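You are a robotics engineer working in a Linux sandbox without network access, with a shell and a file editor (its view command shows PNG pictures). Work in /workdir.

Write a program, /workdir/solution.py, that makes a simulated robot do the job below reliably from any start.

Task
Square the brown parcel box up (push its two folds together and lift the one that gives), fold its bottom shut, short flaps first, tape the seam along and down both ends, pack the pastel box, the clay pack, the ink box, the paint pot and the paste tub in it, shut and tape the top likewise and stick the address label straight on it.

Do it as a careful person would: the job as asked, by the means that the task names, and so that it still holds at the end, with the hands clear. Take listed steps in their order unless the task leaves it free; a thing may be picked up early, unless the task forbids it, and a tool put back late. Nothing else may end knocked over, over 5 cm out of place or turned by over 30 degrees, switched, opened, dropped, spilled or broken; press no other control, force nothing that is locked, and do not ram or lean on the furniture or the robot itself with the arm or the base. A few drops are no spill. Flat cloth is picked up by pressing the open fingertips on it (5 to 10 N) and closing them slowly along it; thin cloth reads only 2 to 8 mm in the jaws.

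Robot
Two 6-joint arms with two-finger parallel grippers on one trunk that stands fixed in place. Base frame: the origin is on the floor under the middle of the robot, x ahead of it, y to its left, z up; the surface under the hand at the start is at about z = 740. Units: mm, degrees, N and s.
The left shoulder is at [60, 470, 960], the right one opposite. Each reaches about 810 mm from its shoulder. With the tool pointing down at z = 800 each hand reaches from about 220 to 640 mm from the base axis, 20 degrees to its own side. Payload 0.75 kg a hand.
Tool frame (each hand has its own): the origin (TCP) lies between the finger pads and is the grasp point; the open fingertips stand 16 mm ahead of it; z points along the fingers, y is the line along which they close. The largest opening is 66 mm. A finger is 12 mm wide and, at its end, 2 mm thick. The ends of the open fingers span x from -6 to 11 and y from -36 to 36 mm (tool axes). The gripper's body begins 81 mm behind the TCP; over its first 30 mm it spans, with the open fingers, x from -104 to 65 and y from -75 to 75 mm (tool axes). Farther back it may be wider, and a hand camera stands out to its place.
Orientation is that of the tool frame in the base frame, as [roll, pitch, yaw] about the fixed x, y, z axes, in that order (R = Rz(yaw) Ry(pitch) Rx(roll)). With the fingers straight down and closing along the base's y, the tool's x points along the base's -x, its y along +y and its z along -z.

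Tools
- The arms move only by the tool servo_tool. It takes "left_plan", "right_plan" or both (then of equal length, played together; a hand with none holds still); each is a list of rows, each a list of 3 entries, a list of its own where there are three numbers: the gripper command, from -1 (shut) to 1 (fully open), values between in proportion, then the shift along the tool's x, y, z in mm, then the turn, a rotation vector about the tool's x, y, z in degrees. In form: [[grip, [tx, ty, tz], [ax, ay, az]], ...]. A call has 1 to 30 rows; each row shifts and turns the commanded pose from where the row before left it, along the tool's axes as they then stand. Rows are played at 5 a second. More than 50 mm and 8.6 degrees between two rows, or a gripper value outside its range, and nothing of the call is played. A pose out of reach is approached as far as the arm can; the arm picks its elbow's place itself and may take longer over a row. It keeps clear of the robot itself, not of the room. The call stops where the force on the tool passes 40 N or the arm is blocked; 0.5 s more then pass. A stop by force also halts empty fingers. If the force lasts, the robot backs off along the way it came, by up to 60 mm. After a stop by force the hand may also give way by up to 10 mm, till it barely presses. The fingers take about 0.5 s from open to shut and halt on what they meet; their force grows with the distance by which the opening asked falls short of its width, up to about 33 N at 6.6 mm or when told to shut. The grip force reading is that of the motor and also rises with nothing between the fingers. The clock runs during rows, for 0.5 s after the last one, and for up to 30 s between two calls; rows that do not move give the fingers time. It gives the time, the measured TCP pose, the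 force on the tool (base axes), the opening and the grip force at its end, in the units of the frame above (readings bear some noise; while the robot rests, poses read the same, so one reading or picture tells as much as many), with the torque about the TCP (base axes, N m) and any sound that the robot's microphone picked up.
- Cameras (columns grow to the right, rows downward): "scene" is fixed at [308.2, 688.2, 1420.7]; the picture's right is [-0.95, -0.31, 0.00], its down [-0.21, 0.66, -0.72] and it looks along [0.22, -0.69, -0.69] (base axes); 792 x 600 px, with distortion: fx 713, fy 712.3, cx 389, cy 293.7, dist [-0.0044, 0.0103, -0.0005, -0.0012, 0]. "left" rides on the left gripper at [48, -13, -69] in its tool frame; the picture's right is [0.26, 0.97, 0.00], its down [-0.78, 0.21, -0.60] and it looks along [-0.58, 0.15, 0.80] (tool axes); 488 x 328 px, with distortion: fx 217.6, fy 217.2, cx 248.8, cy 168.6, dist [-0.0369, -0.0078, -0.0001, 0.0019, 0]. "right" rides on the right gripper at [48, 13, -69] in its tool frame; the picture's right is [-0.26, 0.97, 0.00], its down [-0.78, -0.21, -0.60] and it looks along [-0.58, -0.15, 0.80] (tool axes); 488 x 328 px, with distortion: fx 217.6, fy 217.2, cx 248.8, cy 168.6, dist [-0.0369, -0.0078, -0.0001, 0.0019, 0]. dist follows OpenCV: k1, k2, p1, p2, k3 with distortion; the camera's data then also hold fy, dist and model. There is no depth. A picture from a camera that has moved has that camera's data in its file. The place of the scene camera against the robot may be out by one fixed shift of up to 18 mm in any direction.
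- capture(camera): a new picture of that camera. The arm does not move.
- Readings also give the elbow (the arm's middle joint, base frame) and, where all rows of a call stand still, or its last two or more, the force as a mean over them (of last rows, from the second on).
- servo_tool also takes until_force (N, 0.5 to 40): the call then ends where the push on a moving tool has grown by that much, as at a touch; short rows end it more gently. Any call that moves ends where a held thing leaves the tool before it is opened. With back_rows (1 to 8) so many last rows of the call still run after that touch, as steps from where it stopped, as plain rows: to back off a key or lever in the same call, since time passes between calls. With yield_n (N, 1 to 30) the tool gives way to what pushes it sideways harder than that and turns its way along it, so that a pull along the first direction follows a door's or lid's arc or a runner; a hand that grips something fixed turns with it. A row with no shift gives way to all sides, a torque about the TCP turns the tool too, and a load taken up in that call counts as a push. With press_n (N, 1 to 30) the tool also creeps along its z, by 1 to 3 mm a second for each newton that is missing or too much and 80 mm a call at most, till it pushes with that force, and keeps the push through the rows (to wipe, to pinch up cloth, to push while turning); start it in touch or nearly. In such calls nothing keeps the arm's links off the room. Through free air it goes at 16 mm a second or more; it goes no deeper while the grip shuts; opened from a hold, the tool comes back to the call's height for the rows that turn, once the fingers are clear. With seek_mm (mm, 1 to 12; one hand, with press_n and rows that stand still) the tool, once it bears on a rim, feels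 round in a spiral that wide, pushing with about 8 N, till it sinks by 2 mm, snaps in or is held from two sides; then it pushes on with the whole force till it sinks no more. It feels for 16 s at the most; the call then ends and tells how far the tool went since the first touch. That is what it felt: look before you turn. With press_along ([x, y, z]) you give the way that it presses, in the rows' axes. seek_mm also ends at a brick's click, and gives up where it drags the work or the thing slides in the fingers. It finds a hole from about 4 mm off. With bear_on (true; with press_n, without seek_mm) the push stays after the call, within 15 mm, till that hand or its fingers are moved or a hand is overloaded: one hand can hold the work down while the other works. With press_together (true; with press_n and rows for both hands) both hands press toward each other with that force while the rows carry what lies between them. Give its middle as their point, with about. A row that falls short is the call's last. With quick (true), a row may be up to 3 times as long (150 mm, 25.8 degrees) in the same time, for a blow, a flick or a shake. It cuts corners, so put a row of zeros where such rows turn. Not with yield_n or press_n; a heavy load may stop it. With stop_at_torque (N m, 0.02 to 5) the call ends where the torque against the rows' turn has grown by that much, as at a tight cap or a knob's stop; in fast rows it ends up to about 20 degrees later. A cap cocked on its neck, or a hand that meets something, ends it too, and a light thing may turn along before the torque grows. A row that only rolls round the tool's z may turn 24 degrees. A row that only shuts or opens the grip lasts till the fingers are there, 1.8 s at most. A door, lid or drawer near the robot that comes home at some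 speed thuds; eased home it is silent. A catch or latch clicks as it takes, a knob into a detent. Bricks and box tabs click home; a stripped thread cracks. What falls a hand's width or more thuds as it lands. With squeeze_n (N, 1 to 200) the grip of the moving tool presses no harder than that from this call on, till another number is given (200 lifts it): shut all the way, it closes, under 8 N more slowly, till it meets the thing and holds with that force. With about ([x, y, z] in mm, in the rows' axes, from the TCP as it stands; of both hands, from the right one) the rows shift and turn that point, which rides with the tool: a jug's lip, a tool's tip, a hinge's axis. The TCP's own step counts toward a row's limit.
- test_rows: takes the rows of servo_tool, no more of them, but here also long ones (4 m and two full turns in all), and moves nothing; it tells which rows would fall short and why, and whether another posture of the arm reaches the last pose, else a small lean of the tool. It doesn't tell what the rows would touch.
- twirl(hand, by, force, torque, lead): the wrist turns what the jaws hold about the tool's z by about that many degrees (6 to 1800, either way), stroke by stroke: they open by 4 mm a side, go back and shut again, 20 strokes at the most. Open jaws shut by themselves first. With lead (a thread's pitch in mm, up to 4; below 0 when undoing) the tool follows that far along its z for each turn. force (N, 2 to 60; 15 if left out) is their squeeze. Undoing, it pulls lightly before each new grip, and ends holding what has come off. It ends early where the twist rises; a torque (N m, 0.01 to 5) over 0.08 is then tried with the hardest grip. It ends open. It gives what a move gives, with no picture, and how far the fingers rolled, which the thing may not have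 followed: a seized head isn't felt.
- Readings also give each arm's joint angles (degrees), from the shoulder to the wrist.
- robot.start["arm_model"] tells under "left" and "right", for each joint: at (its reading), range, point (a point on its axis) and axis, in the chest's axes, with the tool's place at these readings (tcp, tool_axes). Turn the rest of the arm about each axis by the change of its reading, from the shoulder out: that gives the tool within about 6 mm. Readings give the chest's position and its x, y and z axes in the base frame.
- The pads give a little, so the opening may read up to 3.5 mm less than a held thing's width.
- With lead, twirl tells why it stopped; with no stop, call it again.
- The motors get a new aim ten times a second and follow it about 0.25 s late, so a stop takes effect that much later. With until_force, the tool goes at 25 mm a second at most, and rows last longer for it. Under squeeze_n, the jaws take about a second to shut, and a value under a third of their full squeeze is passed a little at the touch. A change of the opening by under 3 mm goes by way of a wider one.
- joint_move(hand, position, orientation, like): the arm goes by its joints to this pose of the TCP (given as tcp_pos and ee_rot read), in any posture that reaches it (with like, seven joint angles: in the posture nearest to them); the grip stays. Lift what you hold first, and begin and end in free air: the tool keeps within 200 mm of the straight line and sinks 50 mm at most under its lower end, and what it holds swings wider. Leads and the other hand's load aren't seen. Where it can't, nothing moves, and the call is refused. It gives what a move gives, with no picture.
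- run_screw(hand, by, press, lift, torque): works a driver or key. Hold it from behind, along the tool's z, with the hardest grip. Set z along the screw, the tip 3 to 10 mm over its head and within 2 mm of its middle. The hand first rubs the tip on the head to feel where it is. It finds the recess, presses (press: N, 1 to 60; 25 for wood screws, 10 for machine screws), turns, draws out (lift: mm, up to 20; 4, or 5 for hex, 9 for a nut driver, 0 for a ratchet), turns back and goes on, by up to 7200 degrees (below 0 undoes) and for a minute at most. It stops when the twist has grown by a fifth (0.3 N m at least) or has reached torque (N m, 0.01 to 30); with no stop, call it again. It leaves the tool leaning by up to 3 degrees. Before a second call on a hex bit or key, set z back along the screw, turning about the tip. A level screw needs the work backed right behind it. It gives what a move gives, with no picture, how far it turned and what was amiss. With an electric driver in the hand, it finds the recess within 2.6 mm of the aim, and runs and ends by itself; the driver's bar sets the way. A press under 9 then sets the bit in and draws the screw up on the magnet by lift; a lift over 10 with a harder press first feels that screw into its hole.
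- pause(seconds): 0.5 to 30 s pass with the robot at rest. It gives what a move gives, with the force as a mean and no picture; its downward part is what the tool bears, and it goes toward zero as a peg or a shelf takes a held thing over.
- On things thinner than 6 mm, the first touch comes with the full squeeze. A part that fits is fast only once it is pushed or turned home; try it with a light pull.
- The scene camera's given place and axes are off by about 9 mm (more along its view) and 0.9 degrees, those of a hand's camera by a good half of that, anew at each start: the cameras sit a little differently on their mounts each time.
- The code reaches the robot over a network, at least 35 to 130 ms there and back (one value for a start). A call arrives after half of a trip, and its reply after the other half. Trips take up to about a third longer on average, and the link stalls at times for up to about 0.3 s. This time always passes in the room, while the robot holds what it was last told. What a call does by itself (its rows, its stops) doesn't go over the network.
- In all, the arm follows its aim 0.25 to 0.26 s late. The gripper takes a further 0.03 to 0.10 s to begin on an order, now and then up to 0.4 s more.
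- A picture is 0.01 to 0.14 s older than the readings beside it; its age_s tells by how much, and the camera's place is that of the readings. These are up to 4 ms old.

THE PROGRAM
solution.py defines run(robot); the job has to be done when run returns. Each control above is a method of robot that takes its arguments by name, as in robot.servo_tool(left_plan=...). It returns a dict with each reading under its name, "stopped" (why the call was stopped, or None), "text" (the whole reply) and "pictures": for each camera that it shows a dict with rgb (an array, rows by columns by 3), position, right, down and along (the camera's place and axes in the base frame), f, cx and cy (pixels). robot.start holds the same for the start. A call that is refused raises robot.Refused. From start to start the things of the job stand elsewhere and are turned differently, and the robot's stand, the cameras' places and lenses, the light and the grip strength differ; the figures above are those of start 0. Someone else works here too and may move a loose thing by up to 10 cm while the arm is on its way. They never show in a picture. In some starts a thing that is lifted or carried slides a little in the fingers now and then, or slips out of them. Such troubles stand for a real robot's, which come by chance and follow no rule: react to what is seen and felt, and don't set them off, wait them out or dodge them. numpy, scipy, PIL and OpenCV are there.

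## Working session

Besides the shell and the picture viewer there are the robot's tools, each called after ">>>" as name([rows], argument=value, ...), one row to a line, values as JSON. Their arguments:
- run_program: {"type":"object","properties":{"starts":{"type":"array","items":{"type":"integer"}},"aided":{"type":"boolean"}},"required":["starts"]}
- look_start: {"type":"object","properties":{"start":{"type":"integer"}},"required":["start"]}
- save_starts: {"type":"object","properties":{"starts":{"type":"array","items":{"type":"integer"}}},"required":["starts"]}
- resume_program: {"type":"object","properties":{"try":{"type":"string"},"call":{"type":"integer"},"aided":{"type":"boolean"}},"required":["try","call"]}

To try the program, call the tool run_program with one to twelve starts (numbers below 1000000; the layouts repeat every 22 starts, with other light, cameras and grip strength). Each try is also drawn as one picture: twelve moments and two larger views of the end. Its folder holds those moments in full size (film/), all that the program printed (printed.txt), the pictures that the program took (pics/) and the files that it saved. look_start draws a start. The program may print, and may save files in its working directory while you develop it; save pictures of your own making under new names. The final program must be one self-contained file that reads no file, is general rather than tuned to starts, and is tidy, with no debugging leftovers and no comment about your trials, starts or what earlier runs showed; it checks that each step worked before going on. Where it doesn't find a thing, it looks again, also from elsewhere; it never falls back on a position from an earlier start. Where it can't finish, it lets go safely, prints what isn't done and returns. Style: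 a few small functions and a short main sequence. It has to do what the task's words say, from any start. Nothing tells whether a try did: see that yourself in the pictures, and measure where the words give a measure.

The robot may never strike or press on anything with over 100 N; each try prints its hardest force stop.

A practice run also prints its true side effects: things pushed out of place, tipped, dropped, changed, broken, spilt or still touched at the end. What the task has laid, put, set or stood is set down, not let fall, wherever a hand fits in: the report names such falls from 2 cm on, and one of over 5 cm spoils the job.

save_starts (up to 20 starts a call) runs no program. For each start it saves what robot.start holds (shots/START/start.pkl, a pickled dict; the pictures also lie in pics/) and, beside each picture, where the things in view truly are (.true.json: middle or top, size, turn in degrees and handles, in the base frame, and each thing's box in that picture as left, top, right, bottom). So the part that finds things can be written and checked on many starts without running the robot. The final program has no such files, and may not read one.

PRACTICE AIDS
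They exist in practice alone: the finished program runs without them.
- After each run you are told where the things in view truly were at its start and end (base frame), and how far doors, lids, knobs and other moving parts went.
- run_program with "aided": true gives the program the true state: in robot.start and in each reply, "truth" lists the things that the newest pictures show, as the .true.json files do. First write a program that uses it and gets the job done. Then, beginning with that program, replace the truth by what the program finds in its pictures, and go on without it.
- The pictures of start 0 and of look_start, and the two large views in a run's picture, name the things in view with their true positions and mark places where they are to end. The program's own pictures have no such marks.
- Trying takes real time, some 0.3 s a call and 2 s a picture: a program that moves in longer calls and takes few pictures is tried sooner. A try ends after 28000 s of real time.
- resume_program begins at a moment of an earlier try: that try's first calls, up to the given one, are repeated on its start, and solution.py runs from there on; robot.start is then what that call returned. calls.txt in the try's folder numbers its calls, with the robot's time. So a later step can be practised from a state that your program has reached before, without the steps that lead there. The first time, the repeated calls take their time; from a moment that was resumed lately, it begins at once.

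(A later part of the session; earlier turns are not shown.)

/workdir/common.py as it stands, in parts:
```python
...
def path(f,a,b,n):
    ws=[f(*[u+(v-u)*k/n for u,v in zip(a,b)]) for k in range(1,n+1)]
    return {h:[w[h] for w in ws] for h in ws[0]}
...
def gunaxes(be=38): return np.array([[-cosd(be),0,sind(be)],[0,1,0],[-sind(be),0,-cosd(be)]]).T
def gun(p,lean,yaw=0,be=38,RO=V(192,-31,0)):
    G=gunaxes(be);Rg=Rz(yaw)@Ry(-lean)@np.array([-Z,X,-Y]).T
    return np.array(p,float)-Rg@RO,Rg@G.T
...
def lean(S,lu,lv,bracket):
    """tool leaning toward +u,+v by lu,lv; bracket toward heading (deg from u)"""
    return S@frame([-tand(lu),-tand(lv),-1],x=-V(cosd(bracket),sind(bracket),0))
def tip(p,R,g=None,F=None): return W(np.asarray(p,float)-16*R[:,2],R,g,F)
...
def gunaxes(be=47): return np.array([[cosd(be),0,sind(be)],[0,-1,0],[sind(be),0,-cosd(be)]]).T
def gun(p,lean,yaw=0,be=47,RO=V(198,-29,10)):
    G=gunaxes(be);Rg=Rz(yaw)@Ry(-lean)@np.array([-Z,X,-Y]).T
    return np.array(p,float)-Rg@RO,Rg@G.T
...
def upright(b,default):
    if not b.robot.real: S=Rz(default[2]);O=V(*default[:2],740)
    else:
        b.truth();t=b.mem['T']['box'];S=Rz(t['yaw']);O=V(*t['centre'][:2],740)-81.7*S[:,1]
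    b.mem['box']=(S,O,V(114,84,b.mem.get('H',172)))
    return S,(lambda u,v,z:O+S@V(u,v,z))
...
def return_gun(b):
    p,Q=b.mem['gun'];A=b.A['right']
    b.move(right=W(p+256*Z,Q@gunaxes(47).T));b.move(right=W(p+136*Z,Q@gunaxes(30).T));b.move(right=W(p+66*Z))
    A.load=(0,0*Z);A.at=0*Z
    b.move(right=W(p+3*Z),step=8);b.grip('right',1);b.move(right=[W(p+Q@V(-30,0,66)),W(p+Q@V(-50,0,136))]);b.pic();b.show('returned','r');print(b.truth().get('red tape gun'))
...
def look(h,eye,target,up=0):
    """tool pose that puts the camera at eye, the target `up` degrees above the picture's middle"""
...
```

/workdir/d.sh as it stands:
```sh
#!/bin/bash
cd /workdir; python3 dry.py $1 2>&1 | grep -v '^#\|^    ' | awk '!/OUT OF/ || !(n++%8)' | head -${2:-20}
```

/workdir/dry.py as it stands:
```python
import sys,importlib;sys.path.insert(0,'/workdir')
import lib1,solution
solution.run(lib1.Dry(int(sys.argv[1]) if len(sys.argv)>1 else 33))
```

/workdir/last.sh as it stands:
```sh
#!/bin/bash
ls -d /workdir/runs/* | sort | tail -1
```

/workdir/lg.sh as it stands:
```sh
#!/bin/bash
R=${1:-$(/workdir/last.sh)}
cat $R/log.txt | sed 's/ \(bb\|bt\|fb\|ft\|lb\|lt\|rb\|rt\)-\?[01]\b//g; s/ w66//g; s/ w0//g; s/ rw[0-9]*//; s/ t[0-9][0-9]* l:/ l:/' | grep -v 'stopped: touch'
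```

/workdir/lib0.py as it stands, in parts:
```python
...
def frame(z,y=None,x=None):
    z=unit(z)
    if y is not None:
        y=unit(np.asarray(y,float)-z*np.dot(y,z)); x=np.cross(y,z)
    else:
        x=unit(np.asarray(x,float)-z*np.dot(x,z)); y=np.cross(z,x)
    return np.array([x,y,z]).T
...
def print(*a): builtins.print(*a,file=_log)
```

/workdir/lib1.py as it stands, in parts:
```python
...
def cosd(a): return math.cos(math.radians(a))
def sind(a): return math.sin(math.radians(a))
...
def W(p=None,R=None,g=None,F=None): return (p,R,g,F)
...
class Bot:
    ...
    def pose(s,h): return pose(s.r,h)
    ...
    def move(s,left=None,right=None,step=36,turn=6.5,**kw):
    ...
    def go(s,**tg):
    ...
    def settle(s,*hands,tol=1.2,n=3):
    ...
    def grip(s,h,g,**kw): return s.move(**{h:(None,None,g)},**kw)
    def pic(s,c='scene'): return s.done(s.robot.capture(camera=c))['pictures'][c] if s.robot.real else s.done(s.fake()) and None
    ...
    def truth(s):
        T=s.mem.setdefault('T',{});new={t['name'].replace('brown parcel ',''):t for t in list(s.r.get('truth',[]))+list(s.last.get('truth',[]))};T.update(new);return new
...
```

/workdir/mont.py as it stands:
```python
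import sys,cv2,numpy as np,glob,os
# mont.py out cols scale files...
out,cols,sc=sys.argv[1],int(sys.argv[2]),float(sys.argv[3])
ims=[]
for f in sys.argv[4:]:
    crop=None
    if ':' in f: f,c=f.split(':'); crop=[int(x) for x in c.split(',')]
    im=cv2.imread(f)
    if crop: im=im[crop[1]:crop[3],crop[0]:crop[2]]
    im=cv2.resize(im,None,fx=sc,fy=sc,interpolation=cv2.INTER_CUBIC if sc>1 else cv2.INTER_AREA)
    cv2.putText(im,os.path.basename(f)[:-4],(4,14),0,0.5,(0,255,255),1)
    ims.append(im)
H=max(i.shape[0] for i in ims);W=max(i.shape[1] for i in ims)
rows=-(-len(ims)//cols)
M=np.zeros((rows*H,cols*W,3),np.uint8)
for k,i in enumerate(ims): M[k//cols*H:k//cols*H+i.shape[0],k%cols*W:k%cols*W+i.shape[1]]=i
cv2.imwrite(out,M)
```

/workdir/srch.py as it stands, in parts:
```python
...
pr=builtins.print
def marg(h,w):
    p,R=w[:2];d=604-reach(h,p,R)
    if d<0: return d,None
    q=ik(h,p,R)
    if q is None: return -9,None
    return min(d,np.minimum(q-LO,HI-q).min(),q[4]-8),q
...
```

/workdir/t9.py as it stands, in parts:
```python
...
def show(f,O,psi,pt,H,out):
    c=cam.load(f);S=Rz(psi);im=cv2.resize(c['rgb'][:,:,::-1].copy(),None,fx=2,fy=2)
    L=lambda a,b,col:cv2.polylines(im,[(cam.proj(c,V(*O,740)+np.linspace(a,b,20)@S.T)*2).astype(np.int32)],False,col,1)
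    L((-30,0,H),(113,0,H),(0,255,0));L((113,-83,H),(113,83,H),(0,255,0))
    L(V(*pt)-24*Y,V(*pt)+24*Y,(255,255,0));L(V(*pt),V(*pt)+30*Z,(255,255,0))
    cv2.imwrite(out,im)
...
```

View /workdir/v/a.png

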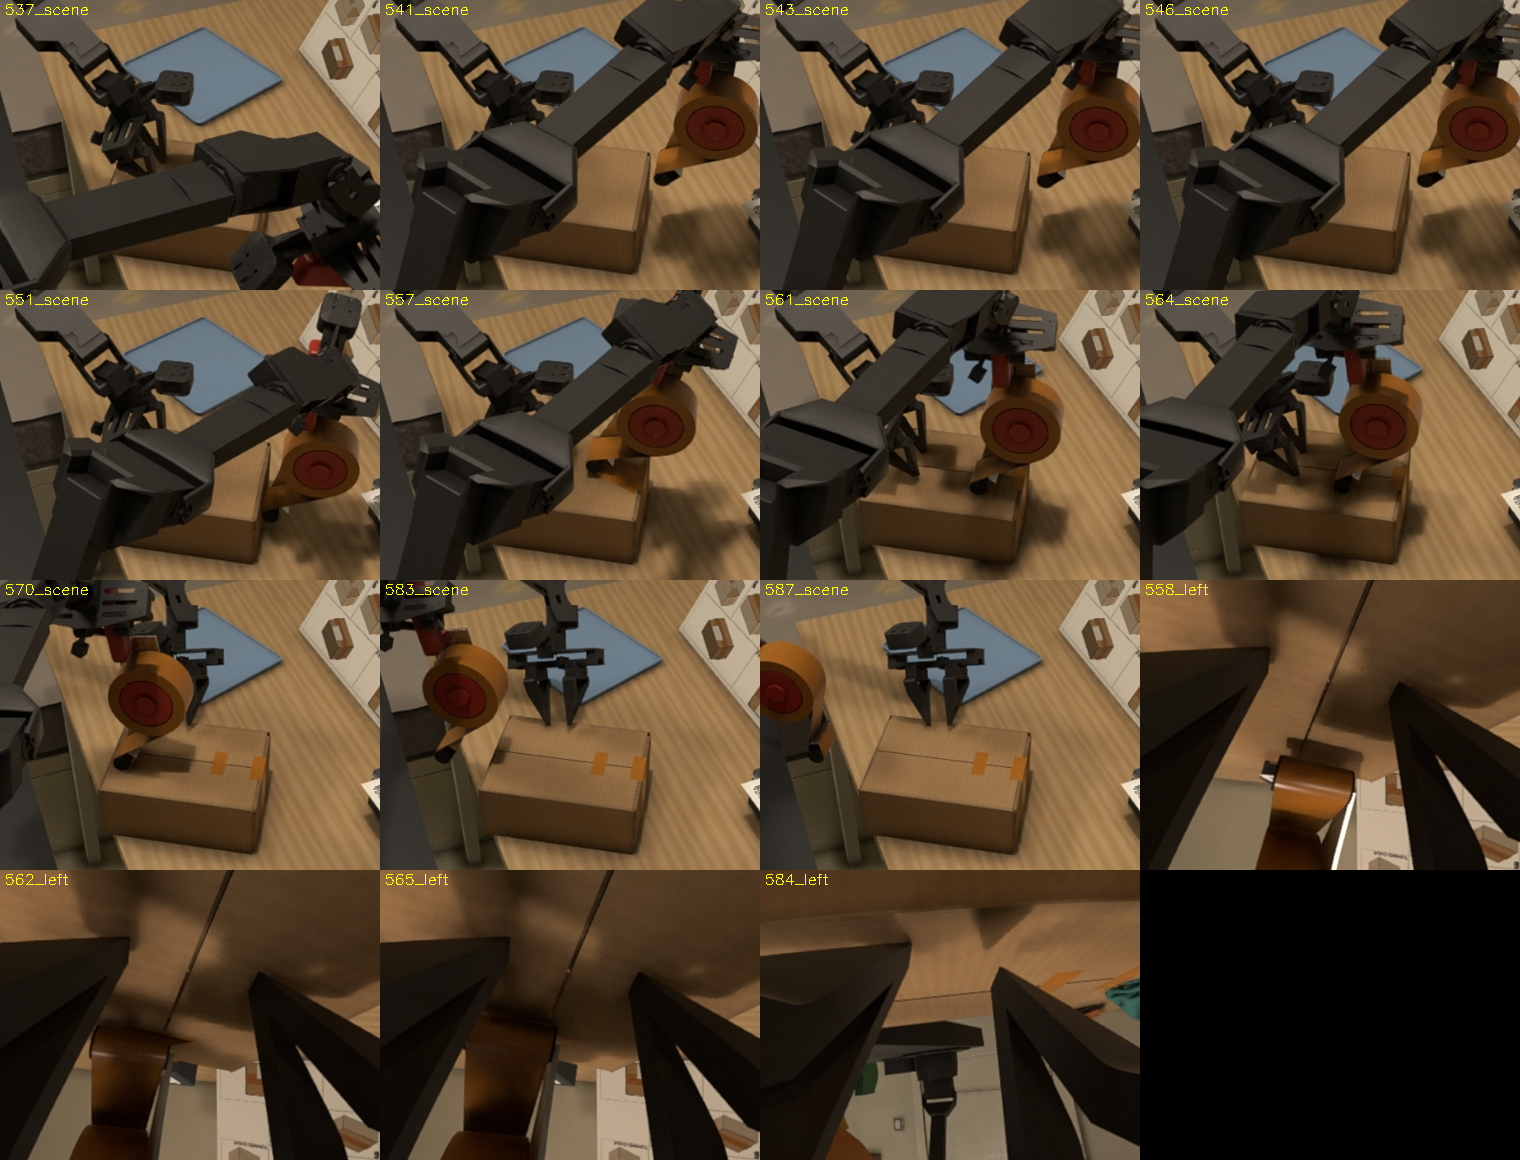

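```bash
cd /workdir; cat >> common.py <<'E'
def tape(b,S,P,H,l0=-6):
    u_=S[:,0];psi=math.degrees(math.atan2(u_[1],u_[0]));A=b.A['right'];h=H+4;O=P(0,0,h);be=47;RO=V(198,-29,10);off=np.zeros(3);said=['']
    def rd(): p,R=b.pose('right');return (p+R@gunaxes(be)@RO-O)@S
    def tg(tag):
        t=b.truth().get('red tape gun');bx=b.truth().get('box',{})
        print(f'#{b.n}',tag,'roller',rd().round(),'true',t and measure()[0].round(),'off',off.round(),'tilt',t and t['tilt'],'w',b.r['right_width'],'box',bx.get('centre'),bx.get('yaw'))
    g=lambda u,z,l,F=None,v=0:W(*gun(O+S@(V(u,v,z)+off),l,psi,be,RO),None,F)
    def measure():
        t=b.truth()['red tape gun'];a=t['tilt']-90;return (V(*t['centre'])-O)@S+V(-50,150*sind(a),-150),a
    def roll(u,z,l,n=None,F=0,step=6,**k):
        """n: index of the pressed axis"""
        t=V(u,0,z);f=np.zeros(3)
        if n is not None: off[n]=0;t[n]=rd()[n];f[n]=F
        r=b.move(right=g(t[0],t[2],l,S@f),step=step,**k);said[0]+=r['text'];assert not r['stopped']
        e=t-rd()
        if n is not None: e[n]=0
        off[:]=np.clip(off+.6*e*V(.5,1,1),-20,20);return rd()
    b.go(right=W(*gun(P(170,-50,h+70),-8,psi)));b.move(right=g(140,30,0));b.pic();tg('near')
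    for i in range(2*b.robot.real):
        m,a=measure();be+=a;p,R=b.pose('right');e=(O+S@m-p)@R@gunaxes(be)
        RO=V(e[0],-29,e[2]);A.at=gunaxes(be)@RO;print('   RO',e,be)
        roll(140,22,0);b.pic();b.pic('left');tg('near')
    roll(140,-46,l0,step=15);roll(125,-46,l0);roll(105,-46,l0,left=W(F=-12*Z+2*u_));tg('at')
    for i in range(2): roll(0,-46,l0,0,-3.5);tg('wall')
    b.pic()
    for z in (-34,-22): roll(0,z,l0,0,-3.5,step=4);tg('up')
    wall=rd()[0];off[0]=0
    for z in range(-12,30,4):
        b.move(right=g(wall-24,z,l0,0*Z));tg(z)
        if rd()[0]<wall-12: break
    b.pic();b.pic('left');u,_,z0=rd();u=min(u,wall-24)
    b.move(right=g(u,z0-12,l0,0*Z),left=W(F=-12*Z),step=4);tg('landed')
    for du,l in((0,l0),(-12,-3),(-30,1),(-50,5)): roll(u+du,0,l,2,-7);tg('top')
    b.pic();b.pic('left')
    RL=lean(S,-10,40,-100)
    b.move(left=W(P(-60,0,h+54),F=0*Z))
    b.move(left=tip(P(-30,50,h+39),RL,0));b.move(left=tip(P(-30,48,h-8),RL,F=-10*Z),step=10)
    for u in (10,-20,-50,-80): roll(u,0,8,2,-7);tg('top')
    b.pic();top=rd()[2]
    for u in range(-88,-150,-8):
        b.move(right=g(u,top,12));tg(u)
        if rd()[2]<top-5: break
    b.pic();e=rd()[0];off[:]=0
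    b.move(right=[g(e-3,top-8,12,0*Z),g(e-8,top-8,52)],step=5,turn=4);b.pic();tg('turned')
    roll(e-8,top-26,56);roll(e-8,top-26,56);b.pic();tg('round')
    roll(e+10,top-26,56,left=W(F=-10*Z-2*u_));tg('at')
    for z in (26,26,38,50): roll(0,top-z,56,0,3.5,step=4);tg('wall')
    b.pic()
    for l in (50,44,38,32,26):
        said[0]='';roll(0,top-50,l,0,3,turn=3);tg(l)
        if 'snap' in said[0]: break
    e=rd()[0];off[:]=0
    b.move(right=g(e-20,top-50,l,0*Z),left=W(F=-10*Z),step=6);b.move(right=g(-155,-35,20),left=[W(F=0*Z),W(P(-30,110,h+54))]);b.move(right=g(-155,40,0,v=-40),left=W(V(330,280,1000)));b.pic()
    b.move(right=g(0,70,0,v=-150));b.pic();tg('free')
E
cat > solution.py <<'E'
import sys,time; sys.path.insert(0,'/workdir')
from common import *
@safe
def run(robot):
    b=Bot(robot,('074_start33',463));b.mem['H']=95
    S,P=upright(b,(397,-22,-32));print(P(0,0,0))
    tape(b,S,P,91)
    b.go(left=W(P(-230,20,160),lean(S,-45,0,0),1));b.pic('left')
E
./d.sh 33 | head -8
```

```text
[397. -22. 740.]
  WARN #485 {'arms': (-2, 4)}
  WARN #486 {'arms': (-2, 0)}
```

```bash
cd /workdir; sed -i "s/for du,l in((0,l0),(-12,-3),(-30,1),(-50,5)): roll(u+du,0,l,2,-7);tg('top')/for t,l in((0,l0),(.3,-3),(.65,1),(1,3)): roll(u+(42-u)*t,0,l,2,-7);tg('top')/" common.py; ./d.sh 33
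```

```text
[397. -22. 740.]
```

>>> resume_program(try="074_start33", call=463, aided=true)

```text
start 33: the program ran to its end; ended at 851 s after 66 calls; force stops 0; side effects: pc gun is still touched; picture: runs/075_start33/film.png
truly, at the start (base frame, mm): brown parcel box middle [465.0, -25.0, 742.0], turned -90.0 degrees; pastel box middle [524.0, 411.0, 757.0], turned 19.0 degrees; brown parcel box inside top [425.0, -25.0, 823.0], turned -90.0 degrees; clay pack middle [508.0, 320.0, 760.0], turned 19.0 degrees; ink box middle [529.0, 243.0, 773.0], turned 19.0 degrees; paint pot middle [607.0, 355.0, 769.0], turned 109.0 degrees; paste tub middle [619.0, 274.0, 764.0], turned 109.0 degrees; address label middle [679.0, -180.0, 815.0], turned -90.0 degrees; goods tray middle [550.0, 335.0, 745.0], turned 19.0 degrees; brown parcel box front bottom flap middle [379.0, -25.0, 742.0], turned to 0.0 degrees (shut 90.0, open 0.0); brown parcel box left bottom flap middle [383.0, 5.0, 748.0], turned to 0.0 degrees (shut 90.0, open 0.0); brown parcel box back bottom flap middle [379.0, -185.0, 751.0], turned to 0.0 degrees (shut 90.0, open 0.0); brown parcel box right bottom flap middle [383.0, -215.0, 745.0], turned to -0.0 degrees (shut 90.0, open 0.0); brown parcel box left wall middle [465.0, 5.0, 748.0], turned to 2.0 degrees (shut 90.0, open 0.0); brown parcel box back wall middle [465.0, -185.0, 751.0], turned to 178.0 degrees (shut 90.0, open 0.0); brown parcel box right wall middle [465.0, -215.0, 745.0], turned to 2.0 degrees (shut 90.0, open 0.0)
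truly, at the end (base frame, mm): brown parcel box middle [445.0, 42.0, 787.0], turned -32.0 degrees; address label middle [679.0, -180.0, 815.0], turned -90.0 degrees; red tape gun middle [360.0, -177.0, 1052.0], turned 158.0 degrees; brown parcel box left wall middle [307.0, 33.0, 787.0], turned to 89.9 degrees (shut 90.0, open 0.0); brown parcel box left top flap middle [341.0, 11.0, 829.0], turned to 90.0 degrees (shut 90.0, open 0.0); brown parcel box front top flap middle [423.0, 8.0, 833.0], turned to 90.3 degrees (shut 90.0, open 0.0); brown parcel box back top flap middle [379.0, -62.0, 833.0], turned to 89.9 degrees (shut 90.0, open 0.0); brown parcel box back wall middle [358.0, -96.0, 787.0], turned to 90.1 degrees (shut 90.0, open 0.0); brown parcel box back bottom flap middle [379.0, -62.0, 742.0], turned to 90.0 degrees (shut 90.0, open 0.0); brown parcel box right top flap middle [462.0, -65.0, 829.0], turned to 90.0 degrees (shut 90.0, open 0.0); brown parcel box right wall middle [496.0, -87.0, 787.0], turned to 89.9 degrees (shut 90.0, open 0.0); goods tray middle [550.0, 335.0, 745.0], turned 19.0 degrees
truly, parts that move: brown parcel box front bottom flap turns from 90 (shut) to 0 (open) degrees: 0 at the start, 0 to 0 on the way, 0 at the end; brown parcel box left bottom flap turns from 90 (shut) to 0 (open) degrees: 0 at the start, 0 to 0 on the way, 0 at the end; brown parcel box back bottom flap turns from 90 (shut) to 0 (open) degrees: 0 at the start, 0 to 90.1 on the way, 90 at the end; brown parcel box right bottom flap turns from 90 (shut) to 0 (open) degrees: -0 at the start, -0 to -0 on the way, -0 at the end; brown parcel box left wall turns from 90 (shut) to 0 (open) degrees: 2 at the start, 2 to 89.9 on the way, 89.9 at the end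; brown parcel box back wall turns from 90 (shut) to 0 (open) degrees: 178 at the start, 90.1 to 178 on the way, 90.1 at the end; brown parcel box right wall turns from 90 (shut) to 0 (open) degrees: 2 at the start, 2 to 89.9 on the way, 89.9 at the end; brown parcel box left top flap turns from 90 (shut) to 0 (open) degrees: 90 at the start, 90 to 90 on the way, 90 at the end
```

```bash
cd /workdir; ./lg.sh | sed 's/ [a-z][btw]90//g; s/ box .441.0, 48.0, 787.0. -32.0//; s/\. / /g; s/  */ /g'; P=$(./last.sh)/pics; python3 mont.py v/a.png 4 1 $(ls $P/*scene.png | tail -9 | sed 's/$/:170,170,550,460/') $(ls $P/*left.png | tail -3 | sed 's/$/:50,30,430,320/')
```

```text
[397.7 -21.3 740 ]
#466 near roller [135 2 35.] true [136 1 25.] off [0 0 0.] tilt 91 w 22.3
 RO [207.4 -28 14.5] 48
#469 near roller [142 1 28.] true [140 0 29.] off [-1 -1 -3.] tilt 90 w 22.3
 RO [206.2 -30.7 15.5] 48
#472 near roller [141 2 24.] true [139 2 24.] off [-1 -2 -5.] tilt 90 w 22.3
#475 at roller [129 -4 -47.] true [138 -4 -50.] off [-9 -0 -4.] tilt 90 w 22.3
 #476 heard: rip
#476 wall roller [117 7 -38.] true [139 9 -45.] off [ 0 -4 -8.] tilt 91 w 22.3
#477 wall roller [111 3 -44.] true [134 3 -52.] off [ 0 -6 -9.] tilt 91 w 23.3
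 #479 heard: rip
#479 up roller [111 -0 -36.] true [132 0 -43.] off [ 0 -6 -8.] tilt 91 w 23.3
 #480 heard: rip
#480 up roller [110 -2 -24.] true [131 -0 -30.] off [ 0 -5 -7.] tilt 91 w 23.4
#481 -12 roller [110 -7 -17.] true [124 -6 -20.] off [ 0 -5 -7.] tilt 90 w 23.4
#482 -8 roller [110 -8 -13.] true [123 -7 -16.] off [ 0 -5 -7.] tilt 90 w 23.4
#483 -4 roller [110 -7 -8.] true [124 -6 -11.] off [ 0 -5 -7.] tilt 90 w 23.4
#484 0 roller [103 -4 0.] true [117 -5 -3.] off [ 0 -5 -7.] tilt 90 w 23.3
#485 4 roller [101 -3 6.] true [115 -4 2.] off [ 0 -5 -7.] tilt 90 w 23.1
#486 8 roller [82 -1 8.] true [95 -2 1.] off [ 0 -5 -7.] tilt 90 w 21.9
 #489 heard: rip
#489 landed roller [80 2 2.] true [95 2 -5.] off [ 0 -5 -7.] tilt 91 w 21.9
#490 top roller [ 90 -12 3.] true [ 99 -13 -2.] off [-2 2 0.] tilt 88 w 21.9
#491 top roller [81 -7 3.] true [83 -8 0.] off [-6 6 0.] tilt 88 w 21.9
 #492 heard: rip, rip
#492 top roller [59 -1 3.] true [52 -4 4.] off [-7 7 0.] tilt 88 w 21.9
#493 top roller [43 -0 4.] true [32 -2 5.] off [-7 7 0.] tilt 88 w 21.9
 #496 heard: rip
 #499 heard: rip
#499 top roller [4 1 4.] true [-17 -2 8.] off [-5 6 0.] tilt 88 w 21.9 box [442.0, 47.0, 787.0] -32.0
 #500 heard: rip
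#500 top roller [-23 -1 3.] true [-43 -4 8.] off [-4 6 0.] tilt 88 w 21.9 box [442.0, 47.0, 787.0] -32.0
 #501 heard: rip
#501 top roller [-54 -1 3.] true [-73 -4 8.] off [-3 7 0.] tilt 88 w 21.9 box [442.0, 47.0, 787.0] -32.0
 #502 heard: rip
#502 top roller [-80 1 3.] true [-101 -1 8.] off [-3 7 0.] tilt 88 w 21.9 box [442.0, 47.0, 787.0] -32.0
 #504 heard: rip
#504 -88 roller [-98 -1 3.] true [-126 -3 10.] off [-3 7 0.] tilt 88 w 21.9 box [442.0, 47.0, 787.0] -32.0
#505 -96 roller [-100 -0 3.] true [-128 -0 10.] off [-3 7 0.] tilt 89 w 21.9 box [442.0, 47.0, 787.0] -32.0
#506 -104 roller [-114 -2 -2.] true [-141 -3 5.] off [-3 7 0.] tilt 88 w 21.9 box [442.0, 47.0, 787.0] -32.0
#510 turned roller [-119 7 9.] true [-256 12 -9.] off [0 0 0.] tilt 93 w 21.9 box [443.0, 46.0, 787.0] -32.0
#513 round roller [-120 4 -17.] true [-266 9 -41.] off [ -2 -7 -12.] tilt 93 w 21.9 box [443.0, 46.0, 787.0] -32.0
#514 at roller [-116 0 -27.] true [-261 4 -49.] off [ 2 -7 -10.] tilt 93 w 21.9 box [443.0, 46.0, 787.0] -32.0
#515 wall roller [-112 1 -14.] true [-259 8 -41.] off [ 0 -7 -15.] tilt 94 w 22.3 box [443.0, 46.0, 787.0] -32.0
 #516 heard: rip, rip
#516 wall roller [-109 0 -19.] true [-258 8 -48.] off [ 0 -8 -18.] tilt 94 w 22.6 box [443.0, 46.0, 787.0] -32.0
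#517 wall roller [-107 2 -29.] true [-257 9 -59.] off [ 0 -9 -20.] tilt 95 w 22.4 box [443.0, 46.0, 787.0] -32.0
 #518 heard: rip, snap, rip
#518 wall roller [-107 2 -44.] true [-256 10 -74.] off [ 0 -10 -20.] tilt 95 w 22.4 box [443.0, 46.0, 787.0] -32.0
 #520 heard: rip
#520 50 roller [-102 0 -48.] true [-240 5 -70.] off [ 0 -10 -19.] tilt 94 w 23.1 box [443.0, 46.0, 787.0] -32.0
 #521 heard: snap
#521 44 roller [-103 -0 -49.] true [-225 2 -62.] off [ 0 -10 -18.] tilt 93 w 23.1 box [443.0, 46.0, 787.0] -32.0
#527 free roller [ 4 -150 72.] true [ 1 -152 68.] off [0 0 0.] tilt 90 w 21.9 box [445.0, 42.0, 787.0] -32.0
```

View /workdir/v/a.png

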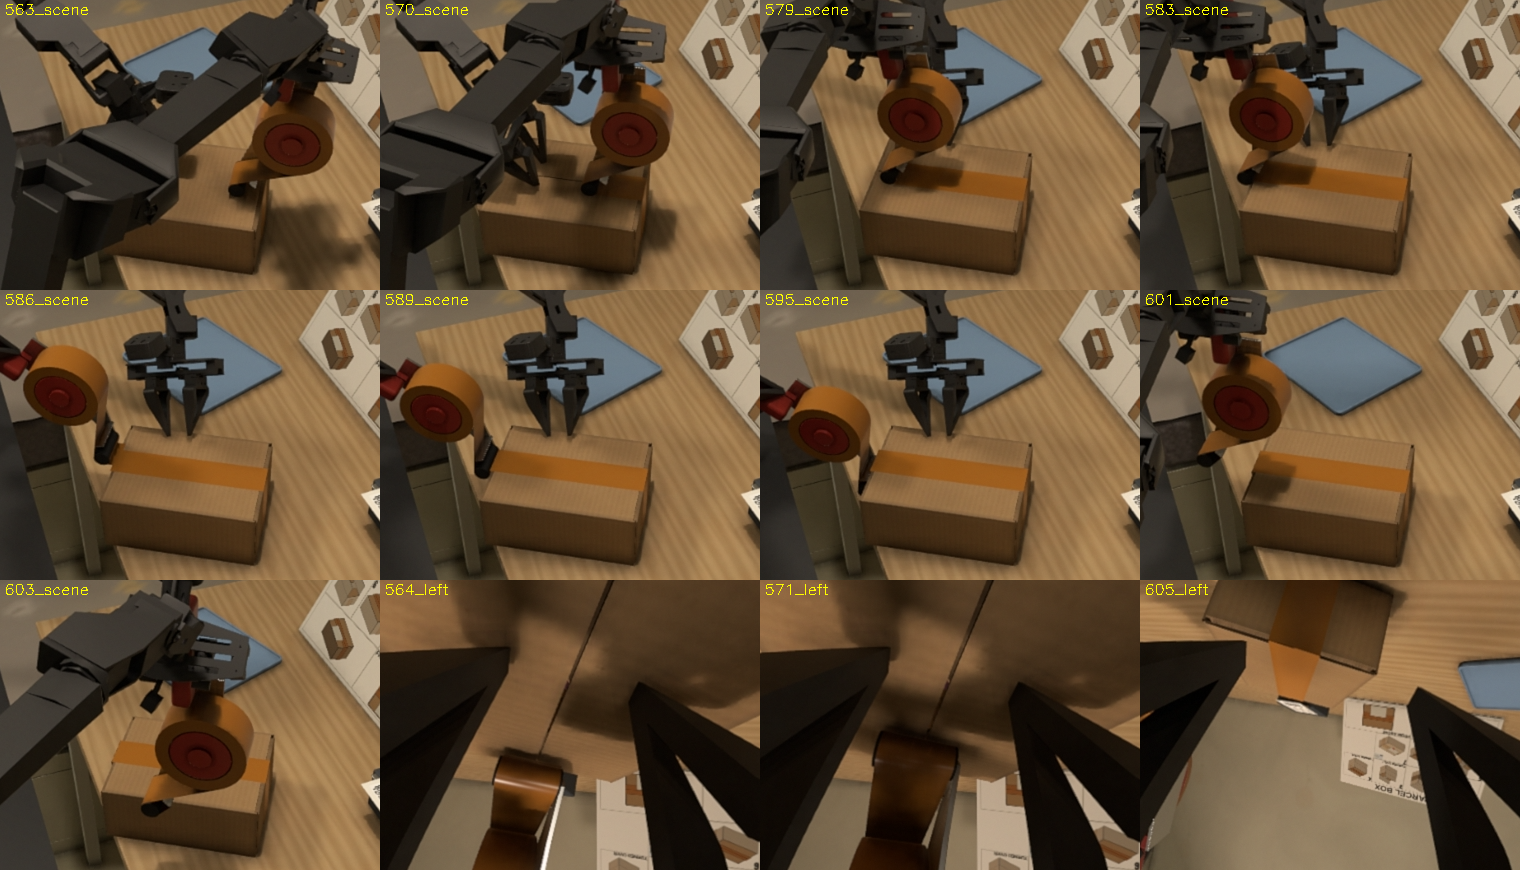

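```bash
cd /workdir; cat > solution.py <<'E'
import sys,time; sys.path.insert(0,'/workdir')
from common import *
@safe
def run(robot):
    b=Bot(robot,('075_start33',529));b.mem['H']=95
    S,P=upright(b,(400,-27,-32));print(P(0,0,0))
    b.go(left=W(V(400,250,1000),DOWN))
    return_gun(b)
    b.go(left=look('left',V(640,120,930),V(830,60,830),12));b.pic('left')
    b.go(left=W(V(400,250,1000),DOWN))
    b.go(right=look('right',V(540,-200,980),V(650,-180,815),15));b.pic('right')
    b.go(right=look('right',V(560,-330,870),V(650,-180,800),15));b.pic('right');b.pic()
    print(b.truth().get('address label'),b.truth().get('label feeder'))
E
./d.sh 33; grep -l goal start0/pics/*.json shots/33/pics/*.json; cat start0/pics/000_scene.json | head -c 600
```

```text
[400. -27. 740.]
  WARN #534 {'right sing': (-1, 6)}
  WARN #535 {'right sing': (-1, 0)}
  WARN #536 {'right sing': (-1, 0), 'right fast': (-12, 1)}
{'name': 'red tape gun', 'centre': [360.0, -177.0, 1052.0], 'size': [307.0, 125.0, 58.0], 'yaw': 158.0, 'tilt': 90, 'foot_top_z': [896.0, 1209.0], 'handles': [[349.0, -169.0, 1147.0]]}
{'name': 'address label', 'centre': [679.0, -180.0, 815.0], 'size': [76.0, 114.0, 0.0], 'yaw': -90.0, 'tilt': 0, 'foot_top_z': [814.0, 816.0]} None
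{"position": [308.2, 688.2, 1420.7], "right": [-0.9515, -0.3077, 0.0], "down": [-0.2129, 0.6585, -0.7218], "along": [0.2221, -0.6868, -0.6921], "f": 713.0, "cx": 389.0, "cy": 293.7, "fy": 712.3, "dist": [-0.0044, 0.0103, -0.0005, -0.0012, 0], "model": "radial", "age_s": 0.095}
```

```bash
cd /workdir; cat >> common.py <<'E'
def return_gun(b):
    p,Q=b.mem['gun'];A=b.A['right'];p=p+Q@V(-8,0,0)
    b.go(right=W(p+Q@V(20,0,240),Q@gunaxes(15).T));b.move(right=W(p+Q@V(30,0,135)));b.pic()
    A.load=(0,0*Z);A.at=0*Z
    b.move(right=[W(p+Q@V(200*(1-cosd(a)),0,3+200*sind(a))) for a in(30,20,10,0)],step=10);b.show('down','r');b.grip('right',1);b.move(right=[W(p+Q@V(-15,0,66)),W(p+Q@V(-30,0,160))]);b.pic();b.show('returned','r');print(b.truth().get('red tape gun'))
E
./d.sh 33
```

```text
[400. -27. 740.]
{'name': 'red tape gun', 'centre': [360.0, -177.0, 1052.0], 'size': [307.0, 125.0, 58.0], 'yaw': 158.0, 'tilt': 90, 'foot_top_z': [896.0, 1209.0], 'handles': [[349.0, -169.0, 1147.0]]}
{'name': 'address label', 'centre': [679.0, -180.0, 815.0], 'size': [76.0, 114.0, 0.0], 'yaw': -90.0, 'tilt': 0, 'foot_top_z': [814.0, 816.0]} None
```

>>> resume_program(try="075_start33", call=529, aided=true)

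```text
start 33: the program ran to its end; ended at 889 s after 16 calls; force stops 0; side effects: none; picture: runs/076_start33/film.png
truly, at the start (base frame, mm): brown parcel box middle [465.0, -25.0, 742.0], turned -90.0 degrees; pastel box middle [524.0, 411.0, 757.0], turned 19.0 degrees; brown parcel box inside top [425.0, -25.0, 823.0], turned -90.0 degrees; clay pack middle [508.0, 320.0, 760.0], turned 19.0 degrees; ink box middle [529.0, 243.0, 773.0], turned 19.0 degrees; paint pot middle [607.0, 355.0, 769.0], turned 109.0 degrees; paste tub middle [619.0, 274.0, 764.0], turned 109.0 degrees; address label middle [679.0, -180.0, 815.0], turned -90.0 degrees; goods tray middle [550.0, 335.0, 745.0], turned 19.0 degrees; brown parcel box front bottom flap middle [379.0, -25.0, 742.0], turned to 0.0 degrees (shut 90.0, open 0.0); brown parcel box left bottom flap middle [383.0, 5.0, 748.0], turned to 0.0 degrees (shut 90.0, open 0.0); brown parcel box back bottom flap middle [379.0, -185.0, 751.0], turned to 0.0 degrees (shut 90.0, open 0.0); brown parcel box right bottom flap middle [383.0, -215.0, 745.0], turned to -0.0 degrees (shut 90.0, open 0.0); brown parcel box left wall middle [465.0, 5.0, 748.0], turned to 2.0 degrees (shut 90.0, open 0.0); brown parcel box back wall middle [465.0, -185.0, 751.0], turned to 178.0 degrees (shut 90.0, open 0.0); brown parcel box right wall middle [465.0, -215.0, 745.0], turned to 2.0 degrees (shut 90.0, open 0.0)
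truly, at the end (base frame, mm): brown parcel box middle [445.0, 42.0, 787.0], turned -32.0 degrees; address label middle [679.0, -180.0, 815.0], turned -90.0 degrees; label feeder middle [705.0, -180.0, 777.0], turned -90.0 degrees; red tape gun middle [516.0, -378.0, 769.0], turned 0.0 degrees; brown parcel box right wall middle [496.0, -87.0, 787.0], turned to 89.9 degrees (shut 90.0, open 0.0); brown parcel box right top flap middle [462.0, -65.0, 829.0], turned to 90.0 degrees (shut 90.0, open 0.0); brown parcel box back top flap middle [379.0, -62.0, 833.0], turned to 89.9 degrees (shut 90.0, open 0.0); brown parcel box front top flap middle [423.0, 8.0, 833.0], turned to 90.3 degrees (shut 90.0, open 0.0); brown parcel box back wall middle [358.0, -96.0, 787.0], turned to 90.1 degrees (shut 90.0, open 0.0); brown parcel box left top flap middle [341.0, 11.0, 829.0], turned to 90.0 degrees (shut 90.0, open 0.0); goods tray middle [550.0, 335.0, 745.0], turned 19.0 degrees; brown parcel box left wall middle [307.0, 33.0, 787.0], turned to 89.9 degrees (shut 90.0, open 0.0)
truly, parts that move: brown parcel box front bottom flap turns from 90 (shut) to 0 (open) degrees: 0 at the start, 0 to 0 on the way, 0 at the end; brown parcel box left bottom flap turns from 90 (shut) to 0 (open) degrees: 0 at the start, 0 to 0 on the way, 0 at the end; brown parcel box back bottom flap turns from 90 (shut) to 0 (open) degrees: 0 at the start, 0 to 0 on the way, 0 at the end; brown parcel box right bottom flap turns from 90 (shut) to 0 (open) degrees: -0 at the start, -0 to -0 on the way, -0 at the end; brown parcel box left wall turns from 90 (shut) to 0 (open) degrees: 2 at the start, 2 to 89.9 on the way, 89.9 at the end; brown parcel box back wall turns from 90 (shut) to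 0 (open) degrees: 178 at the start, 90.1 to 178 on the way, 90.1 at the end; brown parcel box right wall turns from 90 (shut) to 0 (open) degrees: 2 at the start, 2 to 89.9 on the way, 89.9 at the end; brown parcel box left top flap turns from 90 (shut) to 0 (open) degrees: 90 at the start, 90 to 90 on the way, 90 at the end
```

```bash
cd /workdir; ./lg.sh | sed 's/ [a-z][btw]90//g; s/\. / /g; s/  */ /g'; P=$(./last.sh)/pics; python3 mont.py v/a.png 2 1.5 $(ls $P/*left.png | tail -1) $(ls $P/*right.png | tail -2)  $(ls $P/*scene.png | tail -1 | sed 's/$/:250,150,738,478/')
```

```text
[401.7 -27.3 740 ]
#534 down t865 r:[461 -393 769] e[3 4 2] F[1 0 1] w22 | box[445 42 787] y-32 t90
#537 returned t868 r:[431 -394 926] e[3 3 2] F[1 1 -3] | box[445 42 787] y-32 t90
{'name': 'red tape gun', 'centre': [516.0, -378.0, 769.0], 'size': [307.0, 125.0, 58.0], 'yaw': 0.0, 'tilt': 0, 'foot_top_z': [740.0, 798.0], 'handles': [[423.0, -395.0, 769.0]]}
{'name': 'address label', 'centre': [679.0, -180.0, 815.0], 'size': [76.0, 114.0, 0.0], 'yaw': -90.0, 'tilt': 0, 'foot_top_z': [814.0, 816.0]} {'name': 'label feeder', 'centre': [705.0, -180.0, 777.0], 'size': [120.0, 118.0, 75.0], 'yaw': -90.0, 'tilt': 0, 'foot_top_z': [740.0, 815.0]}
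```

View /workdir/v/a.png

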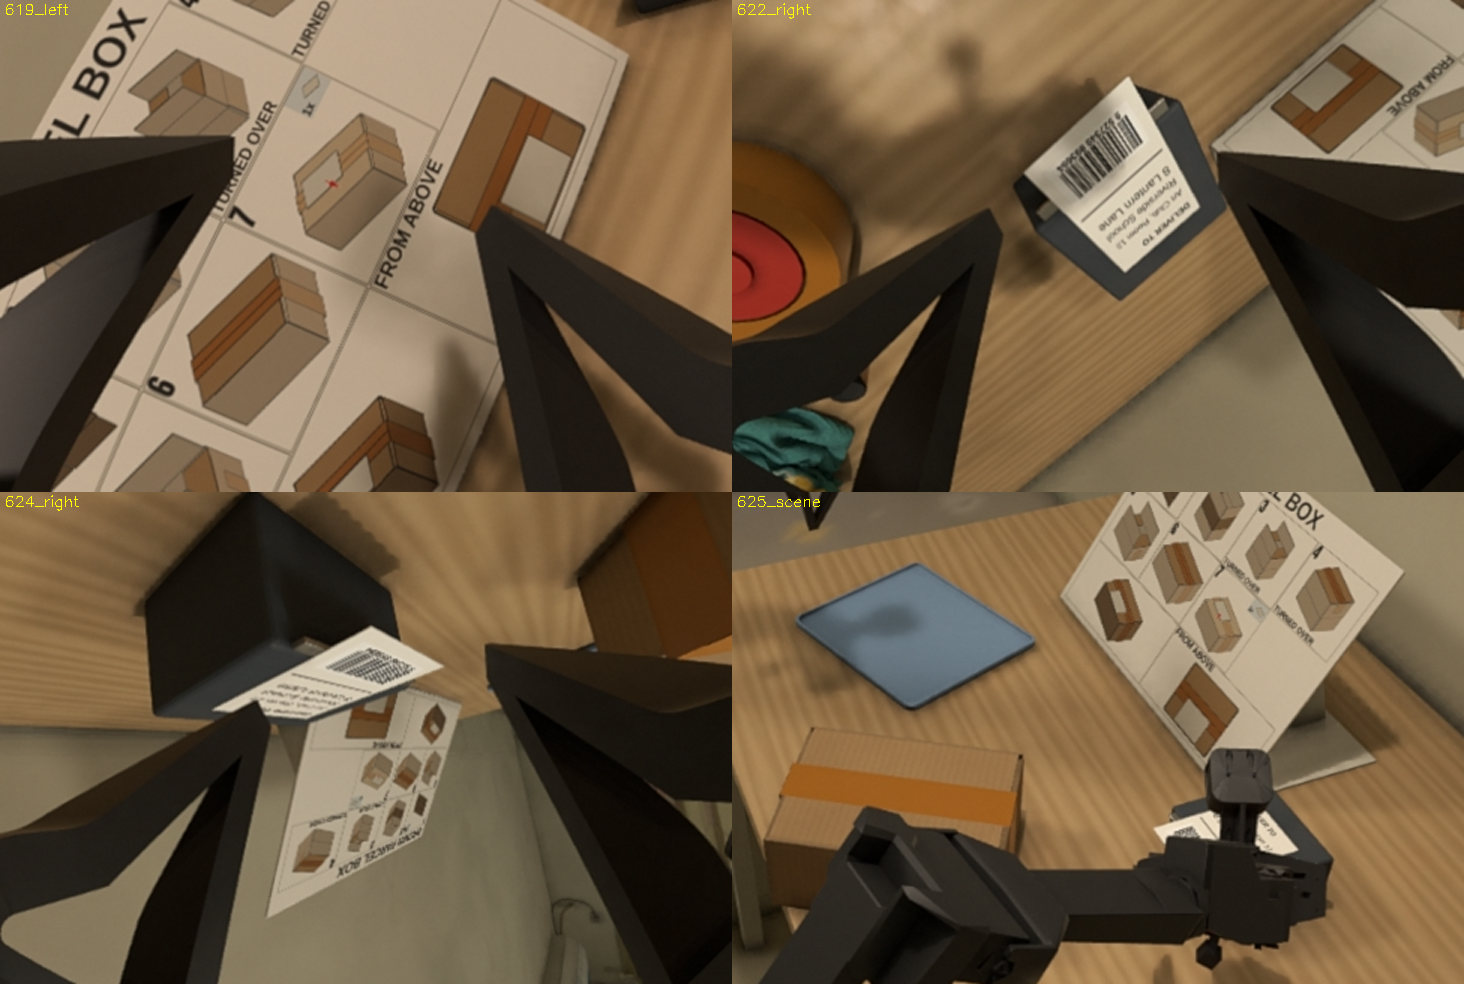

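```bash
cd /workdir; cat > t9.py <<'E'
from srch import *
L=[((677,-245),-107),((705,-191),-78),((617,-337),-100),((721,-197),-86),((692,-167),-68),((679,-130),-90),((623,-315),-120),((687,-177),-62),((679,-180),-90)]
for c,yaw in L:
    h=yaw+90;d=V(cosd(h),sind(h),0);g=V(*c,815)-57*d;o=[]
    for p in (15,25):
      for s in(1,-1):
        R=frame(d*cosd(p)-Z*sind(p),y=s*Z);m,q=marg('right',(g,R));m2,q2=marg('right',(g-110*d+20*Z,R));o.append(f'{q[3:].round()} {q2[3:].round()}')
    pr(c,yaw,*o)
for psi in(-32,-15,0):
  S=Rz(psi);O=V(401,-27,740)
  for v in(-41,41):
    for p in (25,40):
      g=O+S@V(-57,v,98);pr(psi,v,p,[(round(marg('right',(g,frame(S[:,0]*cosd(p)-Z*sind(p),y=s*Z)))[0]),marg('right',(g,frame(S[:,0]*cosd(p)-Z*sind(p),y=s*Z)))[1][3:].round()) for s in(1,-1)])
E
python3 t9.py | sed 's/\. / /g; s/  */ /g; s/array//g'
```

```text
(677, -245) -107 [-106 56 -132.] [-100 65 -126.] [-106 56 48.] [-100 65 54.] [ -94 47 -143.] [ -91 56 -135.] [-94 47 37.] [-91 56 45.]
(705, -191) -78 [-152 39 -108.] [-152 53 -102.] [-152 39 72.] [-152 53 78.] [-141 25 -119.] [-146 38 -108.] [-141 25 61.] [-146 38 72.]
(617, -337) -100 [-134 59 -106.] [-122 68 -101.] [-134 59 74.] [-122 68 79.] [-128 45 -114.] [-118 54 -109.] [-128 45 66.] [-118 54 71.]
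(721, -197) -86 [-135 39 -120.] [-135 52 -111.] [-135 39 60.] [-135 52 69.] [-118 28 -136.] [-126 39 -121.] [-118 28 44.] [-126 39 59.]
(692, -167) -68 [-171 38 -96.] [-171 53 -94.] [-171 38 84.] [-171 53 86.] [-167 23 -100.] [-169 37 -96.] [-167 23 80.] [-169 37 84.]
(679, -130) -90 [-115 46 -133.] [-113 57 -124.] [-115 46 47.] [-113 57 56.] [ -99 38 -148.] [-103 47 -134.] [-99 38 32.] [-103 47 46.]
(623, -315) -120 [ -98 66 -127.] [ -87 74 -125.] [-98 66 53.] [-87 74 55.] [ -89 57 -136.] [ -80 65 -132.] [-89 57 44.] [-80 65 48.]
(687, -177) -62 [173 39 -86.] [173 54 -87.] [173 39 94.] [173 54 93.] [170 24 -83.] [171 38 -86.] [170 24 97.] [171 38 94.]
(679, -180) -90 [-124 46 -124.] [-121 57 -116.] [-124 46 56.] [-121 57 64.] [-111 36 -137.] [-112 46 -126.] [-111 36 43.] [-112 46 54.]
-32 -41 25 [(12, ([ -59., 93., -145.])), (12, ([-59., 93., 35.]))]
-32 -41 40 [(19, ([ -47., 85., -149.])), (19, ([-47., 85., 31.]))]Traceback (most recent call last):
  File "/workdir/t9.py", line 13, in <module>
    g=O+S@V(-57,v,98);pr(psi,v,p,[(round(marg('right',(g,frame(S[:,0]*cosd(p)-Z*sind(p),y=s*Z)))[0]),marg('right',(g,frame(S[:,0]*cosd(p)-Z*sind(p),y=s*Z)))[1][3:].round()) for s in(1,-1)])
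                                                                                                     ~~~~~~~~~~~~~~~~~~~~~~~~~~~~~~~~~~~~~~~~~~~~~~~~~~~~~~~~~~^^^^
TypeError: 'NoneType' object is not subscriptable
```

```bash
cd /workdir; cat > solution.py <<'E'
import sys,time; sys.path.insert(0,'/workdir')
from common import *
@safe
def run(robot):
    b=Bot(robot,('076_start33',545));b.mem['H']=95
    S,P=upright(b,(400,-27,-32));print(P(0,0,0))
    def tg(tag):
        b.pic();b.pic('right');b.show(tag,'r');t=b.truth().get('address label');p,R=b.pose('right')
        if t: print('   ',t['centre'],t['size'],t['yaw'],t['tilt'],t['foot_top_z'])
    d=X;e=V(622,-180,815);pitch=20
    R=frame(d*cosd(pitch)-Z*sind(pitch),y=-Z)
    b.go(right=W(V(480,-260,1000),R,-.3))
    b.move(right=[W(e-60*d+45*Z,R),W(e-45*d+8*Z)]);b.settle('right');tg('before')
    b.move(right=W(e+5*Z+1*d),step=8);b.settle('right');tg('in')
    b.grip('right',-1);tg('grip')
    b.move(right=W(e-15*d+12*Z),step=5);tg('pull')
    b.move(right=W(e-50*d+25*Z),step=8);tg('pull')
    b.move(right=W(e-110*d+60*Z),step=10);tg('pull')
    b.move(right=W(e-140*d+140*Z),step=20);tg('free')
    R=frame(S[:,0]*cosd(25)-Z*sind(25),y=-Z)
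    b.go(right=W(P(-57,-41,190),R));tg('above')
E
./d.sh 33 | grep -v '^ *\['
```

```text
(no output)
```

>>> resume_program(try="076_start33", call=545, aided=true)

```text
start 33: the program ran to its end; ended at 919 s after 28 calls; force stops 0; side effects: pc label is still touched; picture: runs/077_start33/film.png
truly, at the start (base frame, mm): brown parcel box middle [465.0, -25.0, 742.0], turned -90.0 degrees; pastel box middle [524.0, 411.0, 757.0], turned 19.0 degrees; brown parcel box inside top [425.0, -25.0, 823.0], turned -90.0 degrees; clay pack middle [508.0, 320.0, 760.0], turned 19.0 degrees; ink box middle [529.0, 243.0, 773.0], turned 19.0 degrees; paint pot middle [607.0, 355.0, 769.0], turned 109.0 degrees; paste tub middle [619.0, 274.0, 764.0], turned 109.0 degrees; address label middle [679.0, -180.0, 815.0], turned -90.0 degrees; goods tray middle [550.0, 335.0, 745.0], turned 19.0 degrees; brown parcel box front bottom flap middle [379.0, -25.0, 742.0], turned to 0.0 degrees (shut 90.0, open 0.0); brown parcel box left bottom flap middle [383.0, 5.0, 748.0], turned to 0.0 degrees (shut 90.0, open 0.0); brown parcel box back bottom flap middle [379.0, -185.0, 751.0], turned to 0.0 degrees (shut 90.0, open 0.0); brown parcel box right bottom flap middle [383.0, -215.0, 745.0], turned to -0.0 degrees (shut 90.0, open 0.0); brown parcel box left wall middle [465.0, 5.0, 748.0], turned to 2.0 degrees (shut 90.0, open 0.0); brown parcel box back wall middle [465.0, -185.0, 751.0], turned to 178.0 degrees (shut 90.0, open 0.0); brown parcel box right wall middle [465.0, -215.0, 745.0], turned to 2.0 degrees (shut 90.0, open 0.0)
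truly, at the end (base frame, mm): brown parcel box middle [444.0, 44.0, 787.0], turned -32.0 degrees; address label middle [371.0, -54.0, 912.0], turned -122.0 degrees; brown parcel box back top flap middle [378.0, -60.0, 833.0], turned to 89.9 degrees (shut 90.0, open 0.0); brown parcel box left top flap middle [340.0, 12.0, 829.0], turned to 90.0 degrees (shut 90.0, open 0.0); brown parcel box front top flap middle [422.0, 10.0, 833.0], turned to 90.3 degrees (shut 90.0, open 0.0); brown parcel box back wall middle [357.0, -95.0, 787.0], turned to 90.1 degrees (shut 90.0, open 0.0); brown parcel box left wall middle [305.0, 34.0, 787.0], turned to 89.9 degrees (shut 90.0, open 0.0); brown parcel box right top flap middle [461.0, -63.0, 829.0], turned to 90.0 degrees (shut 90.0, open 0.0); brown parcel box back bottom flap middle [378.0, -60.0, 742.0], turned to 90.0 degrees (shut 90.0, open 0.0); brown parcel box right wall middle [495.0, -85.0, 787.0], turned to 89.9 degrees (shut 90.0, open 0.0); goods tray middle [550.0, 335.0, 745.0], turned 19.0 degrees; red tape gun middle [512.0, -377.0, 769.0], turned 0.0 degrees; label feeder middle [705.0, -180.0, 777.0], turned -90.0 degrees
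truly, parts that move: brown parcel box front bottom flap turns from 90 (shut) to 0 (open) degrees: 0 at the start, 0 to 0 on the way, 0 at the end; brown parcel box left bottom flap turns from 90 (shut) to 0 (open) degrees: 0 at the start, 0 to 0 on the way, 0 at the end; brown parcel box back bottom flap turns from 90 (shut) to 0 (open) degrees: 0 at the start, 0 to 90 on the way, 90 at the end; brown parcel box right bottom flap turns from 90 (shut) to 0 (open) degrees: -0 at the start, -0 to -0 on the way, -0 at the end; brown parcel box left wall turns from 90 (shut) to 0 (open) degrees: 2 at the start, 2 to 89.9 on the way, 89.9 at the end; brown parcel box back wall turns from 90 (shut) to 0 (open) degrees: 178 at the start, 90.1 to 178 on the way, 90.1 at the end; brown parcel box right wall turns from 90 (shut) to 0 (open) degrees: 2 at the start, 2 to 89.9 on the way, 89.9 at the end; brown parcel box left top flap turns from 90 (shut) to 0 (open) degrees: 90 at the start, 90 to 90 on the way, 90 at the end
```

```bash
cd /workdir; ./lg.sh | sed 's/ [a-z][btw]90//g; s/\. / /g; s/  */ /g'; P=$(./last.sh)/pics; python3 mont.py v/a.png 4 0.8 $(ls $P/*right.png | tail -8)  $(ls $P/*scene.png | tail -8 | sed 's/$/:250,150,738,478/')
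```

```text
[401.7 -27.3 740 ]
#551 before t899 r:[577 -180 824] e[0 0 0] F[4 3 -3] w23 | box[444 44 787] y-32 t90
 [679.0, -180.0, 815.0] [76.0, 114.0, 0.0] -90.0 0 [814.0, 816.0]
#555 in t903 r:[623 -180 820] e[0 0 0] F[0 0 1] w23 | box[444 44 787] y-32 t90
 [679.0, -180.0, 815.0] [76.0, 114.0, 0.0] -90.0 0 [814.0, 816.0]
#558 grip t905 r:[623 -180 822] e[0 0 2] F[-1 0 6] | box[444 44 787] y-32 t90
 [680.0, -180.0, 821.0] [76.0, 114.0, 0.0] -90.0 0 [815.0, 827.0]
#561 pull t907 r:[608 -179 828] e[1 1 1] F[5 4 -6] | box[444 44 787] y-32 t90
 [665.0, -179.0, 825.0] [76.0, 114.0, 0.0] -90.0 9 [815.0, 834.0]
#564 pull t910 r:[574 -180 843] e[2 0 3] F[4 3 -4] | box[444 44 787] y-32 t90
 [628.0, -179.0, 832.0] [76.0, 114.0, 0.0] -90.0 18 [815.0, 849.0]
#567 pull t913 r:[513 -180 879] e[1 0 4] F[3 2 -4] | box[444 44 787] y-32 t90
 [562.0, -179.0, 856.0] [76.0, 114.0, 0.0] -90.0 34 [827.0, 885.0]
#570 free t915 r:[484 -181 959] e[2 -1 4] F[3 4 -2] | box[444 44 787] y-32 t90
 [533.0, -182.0, 935.0] [76.0, 114.0, 0.0] -90.0 34 [905.0, 964.0]
#573 above t919 r:[331 -29 940] e[0 3 10] F[-3 -6 0] | box[444 44 787] y-32 t90
 [371.0, -54.0, 912.0] [76.0, 114.0, 0.0] -122.0 39 [879.0, 946.0]
```

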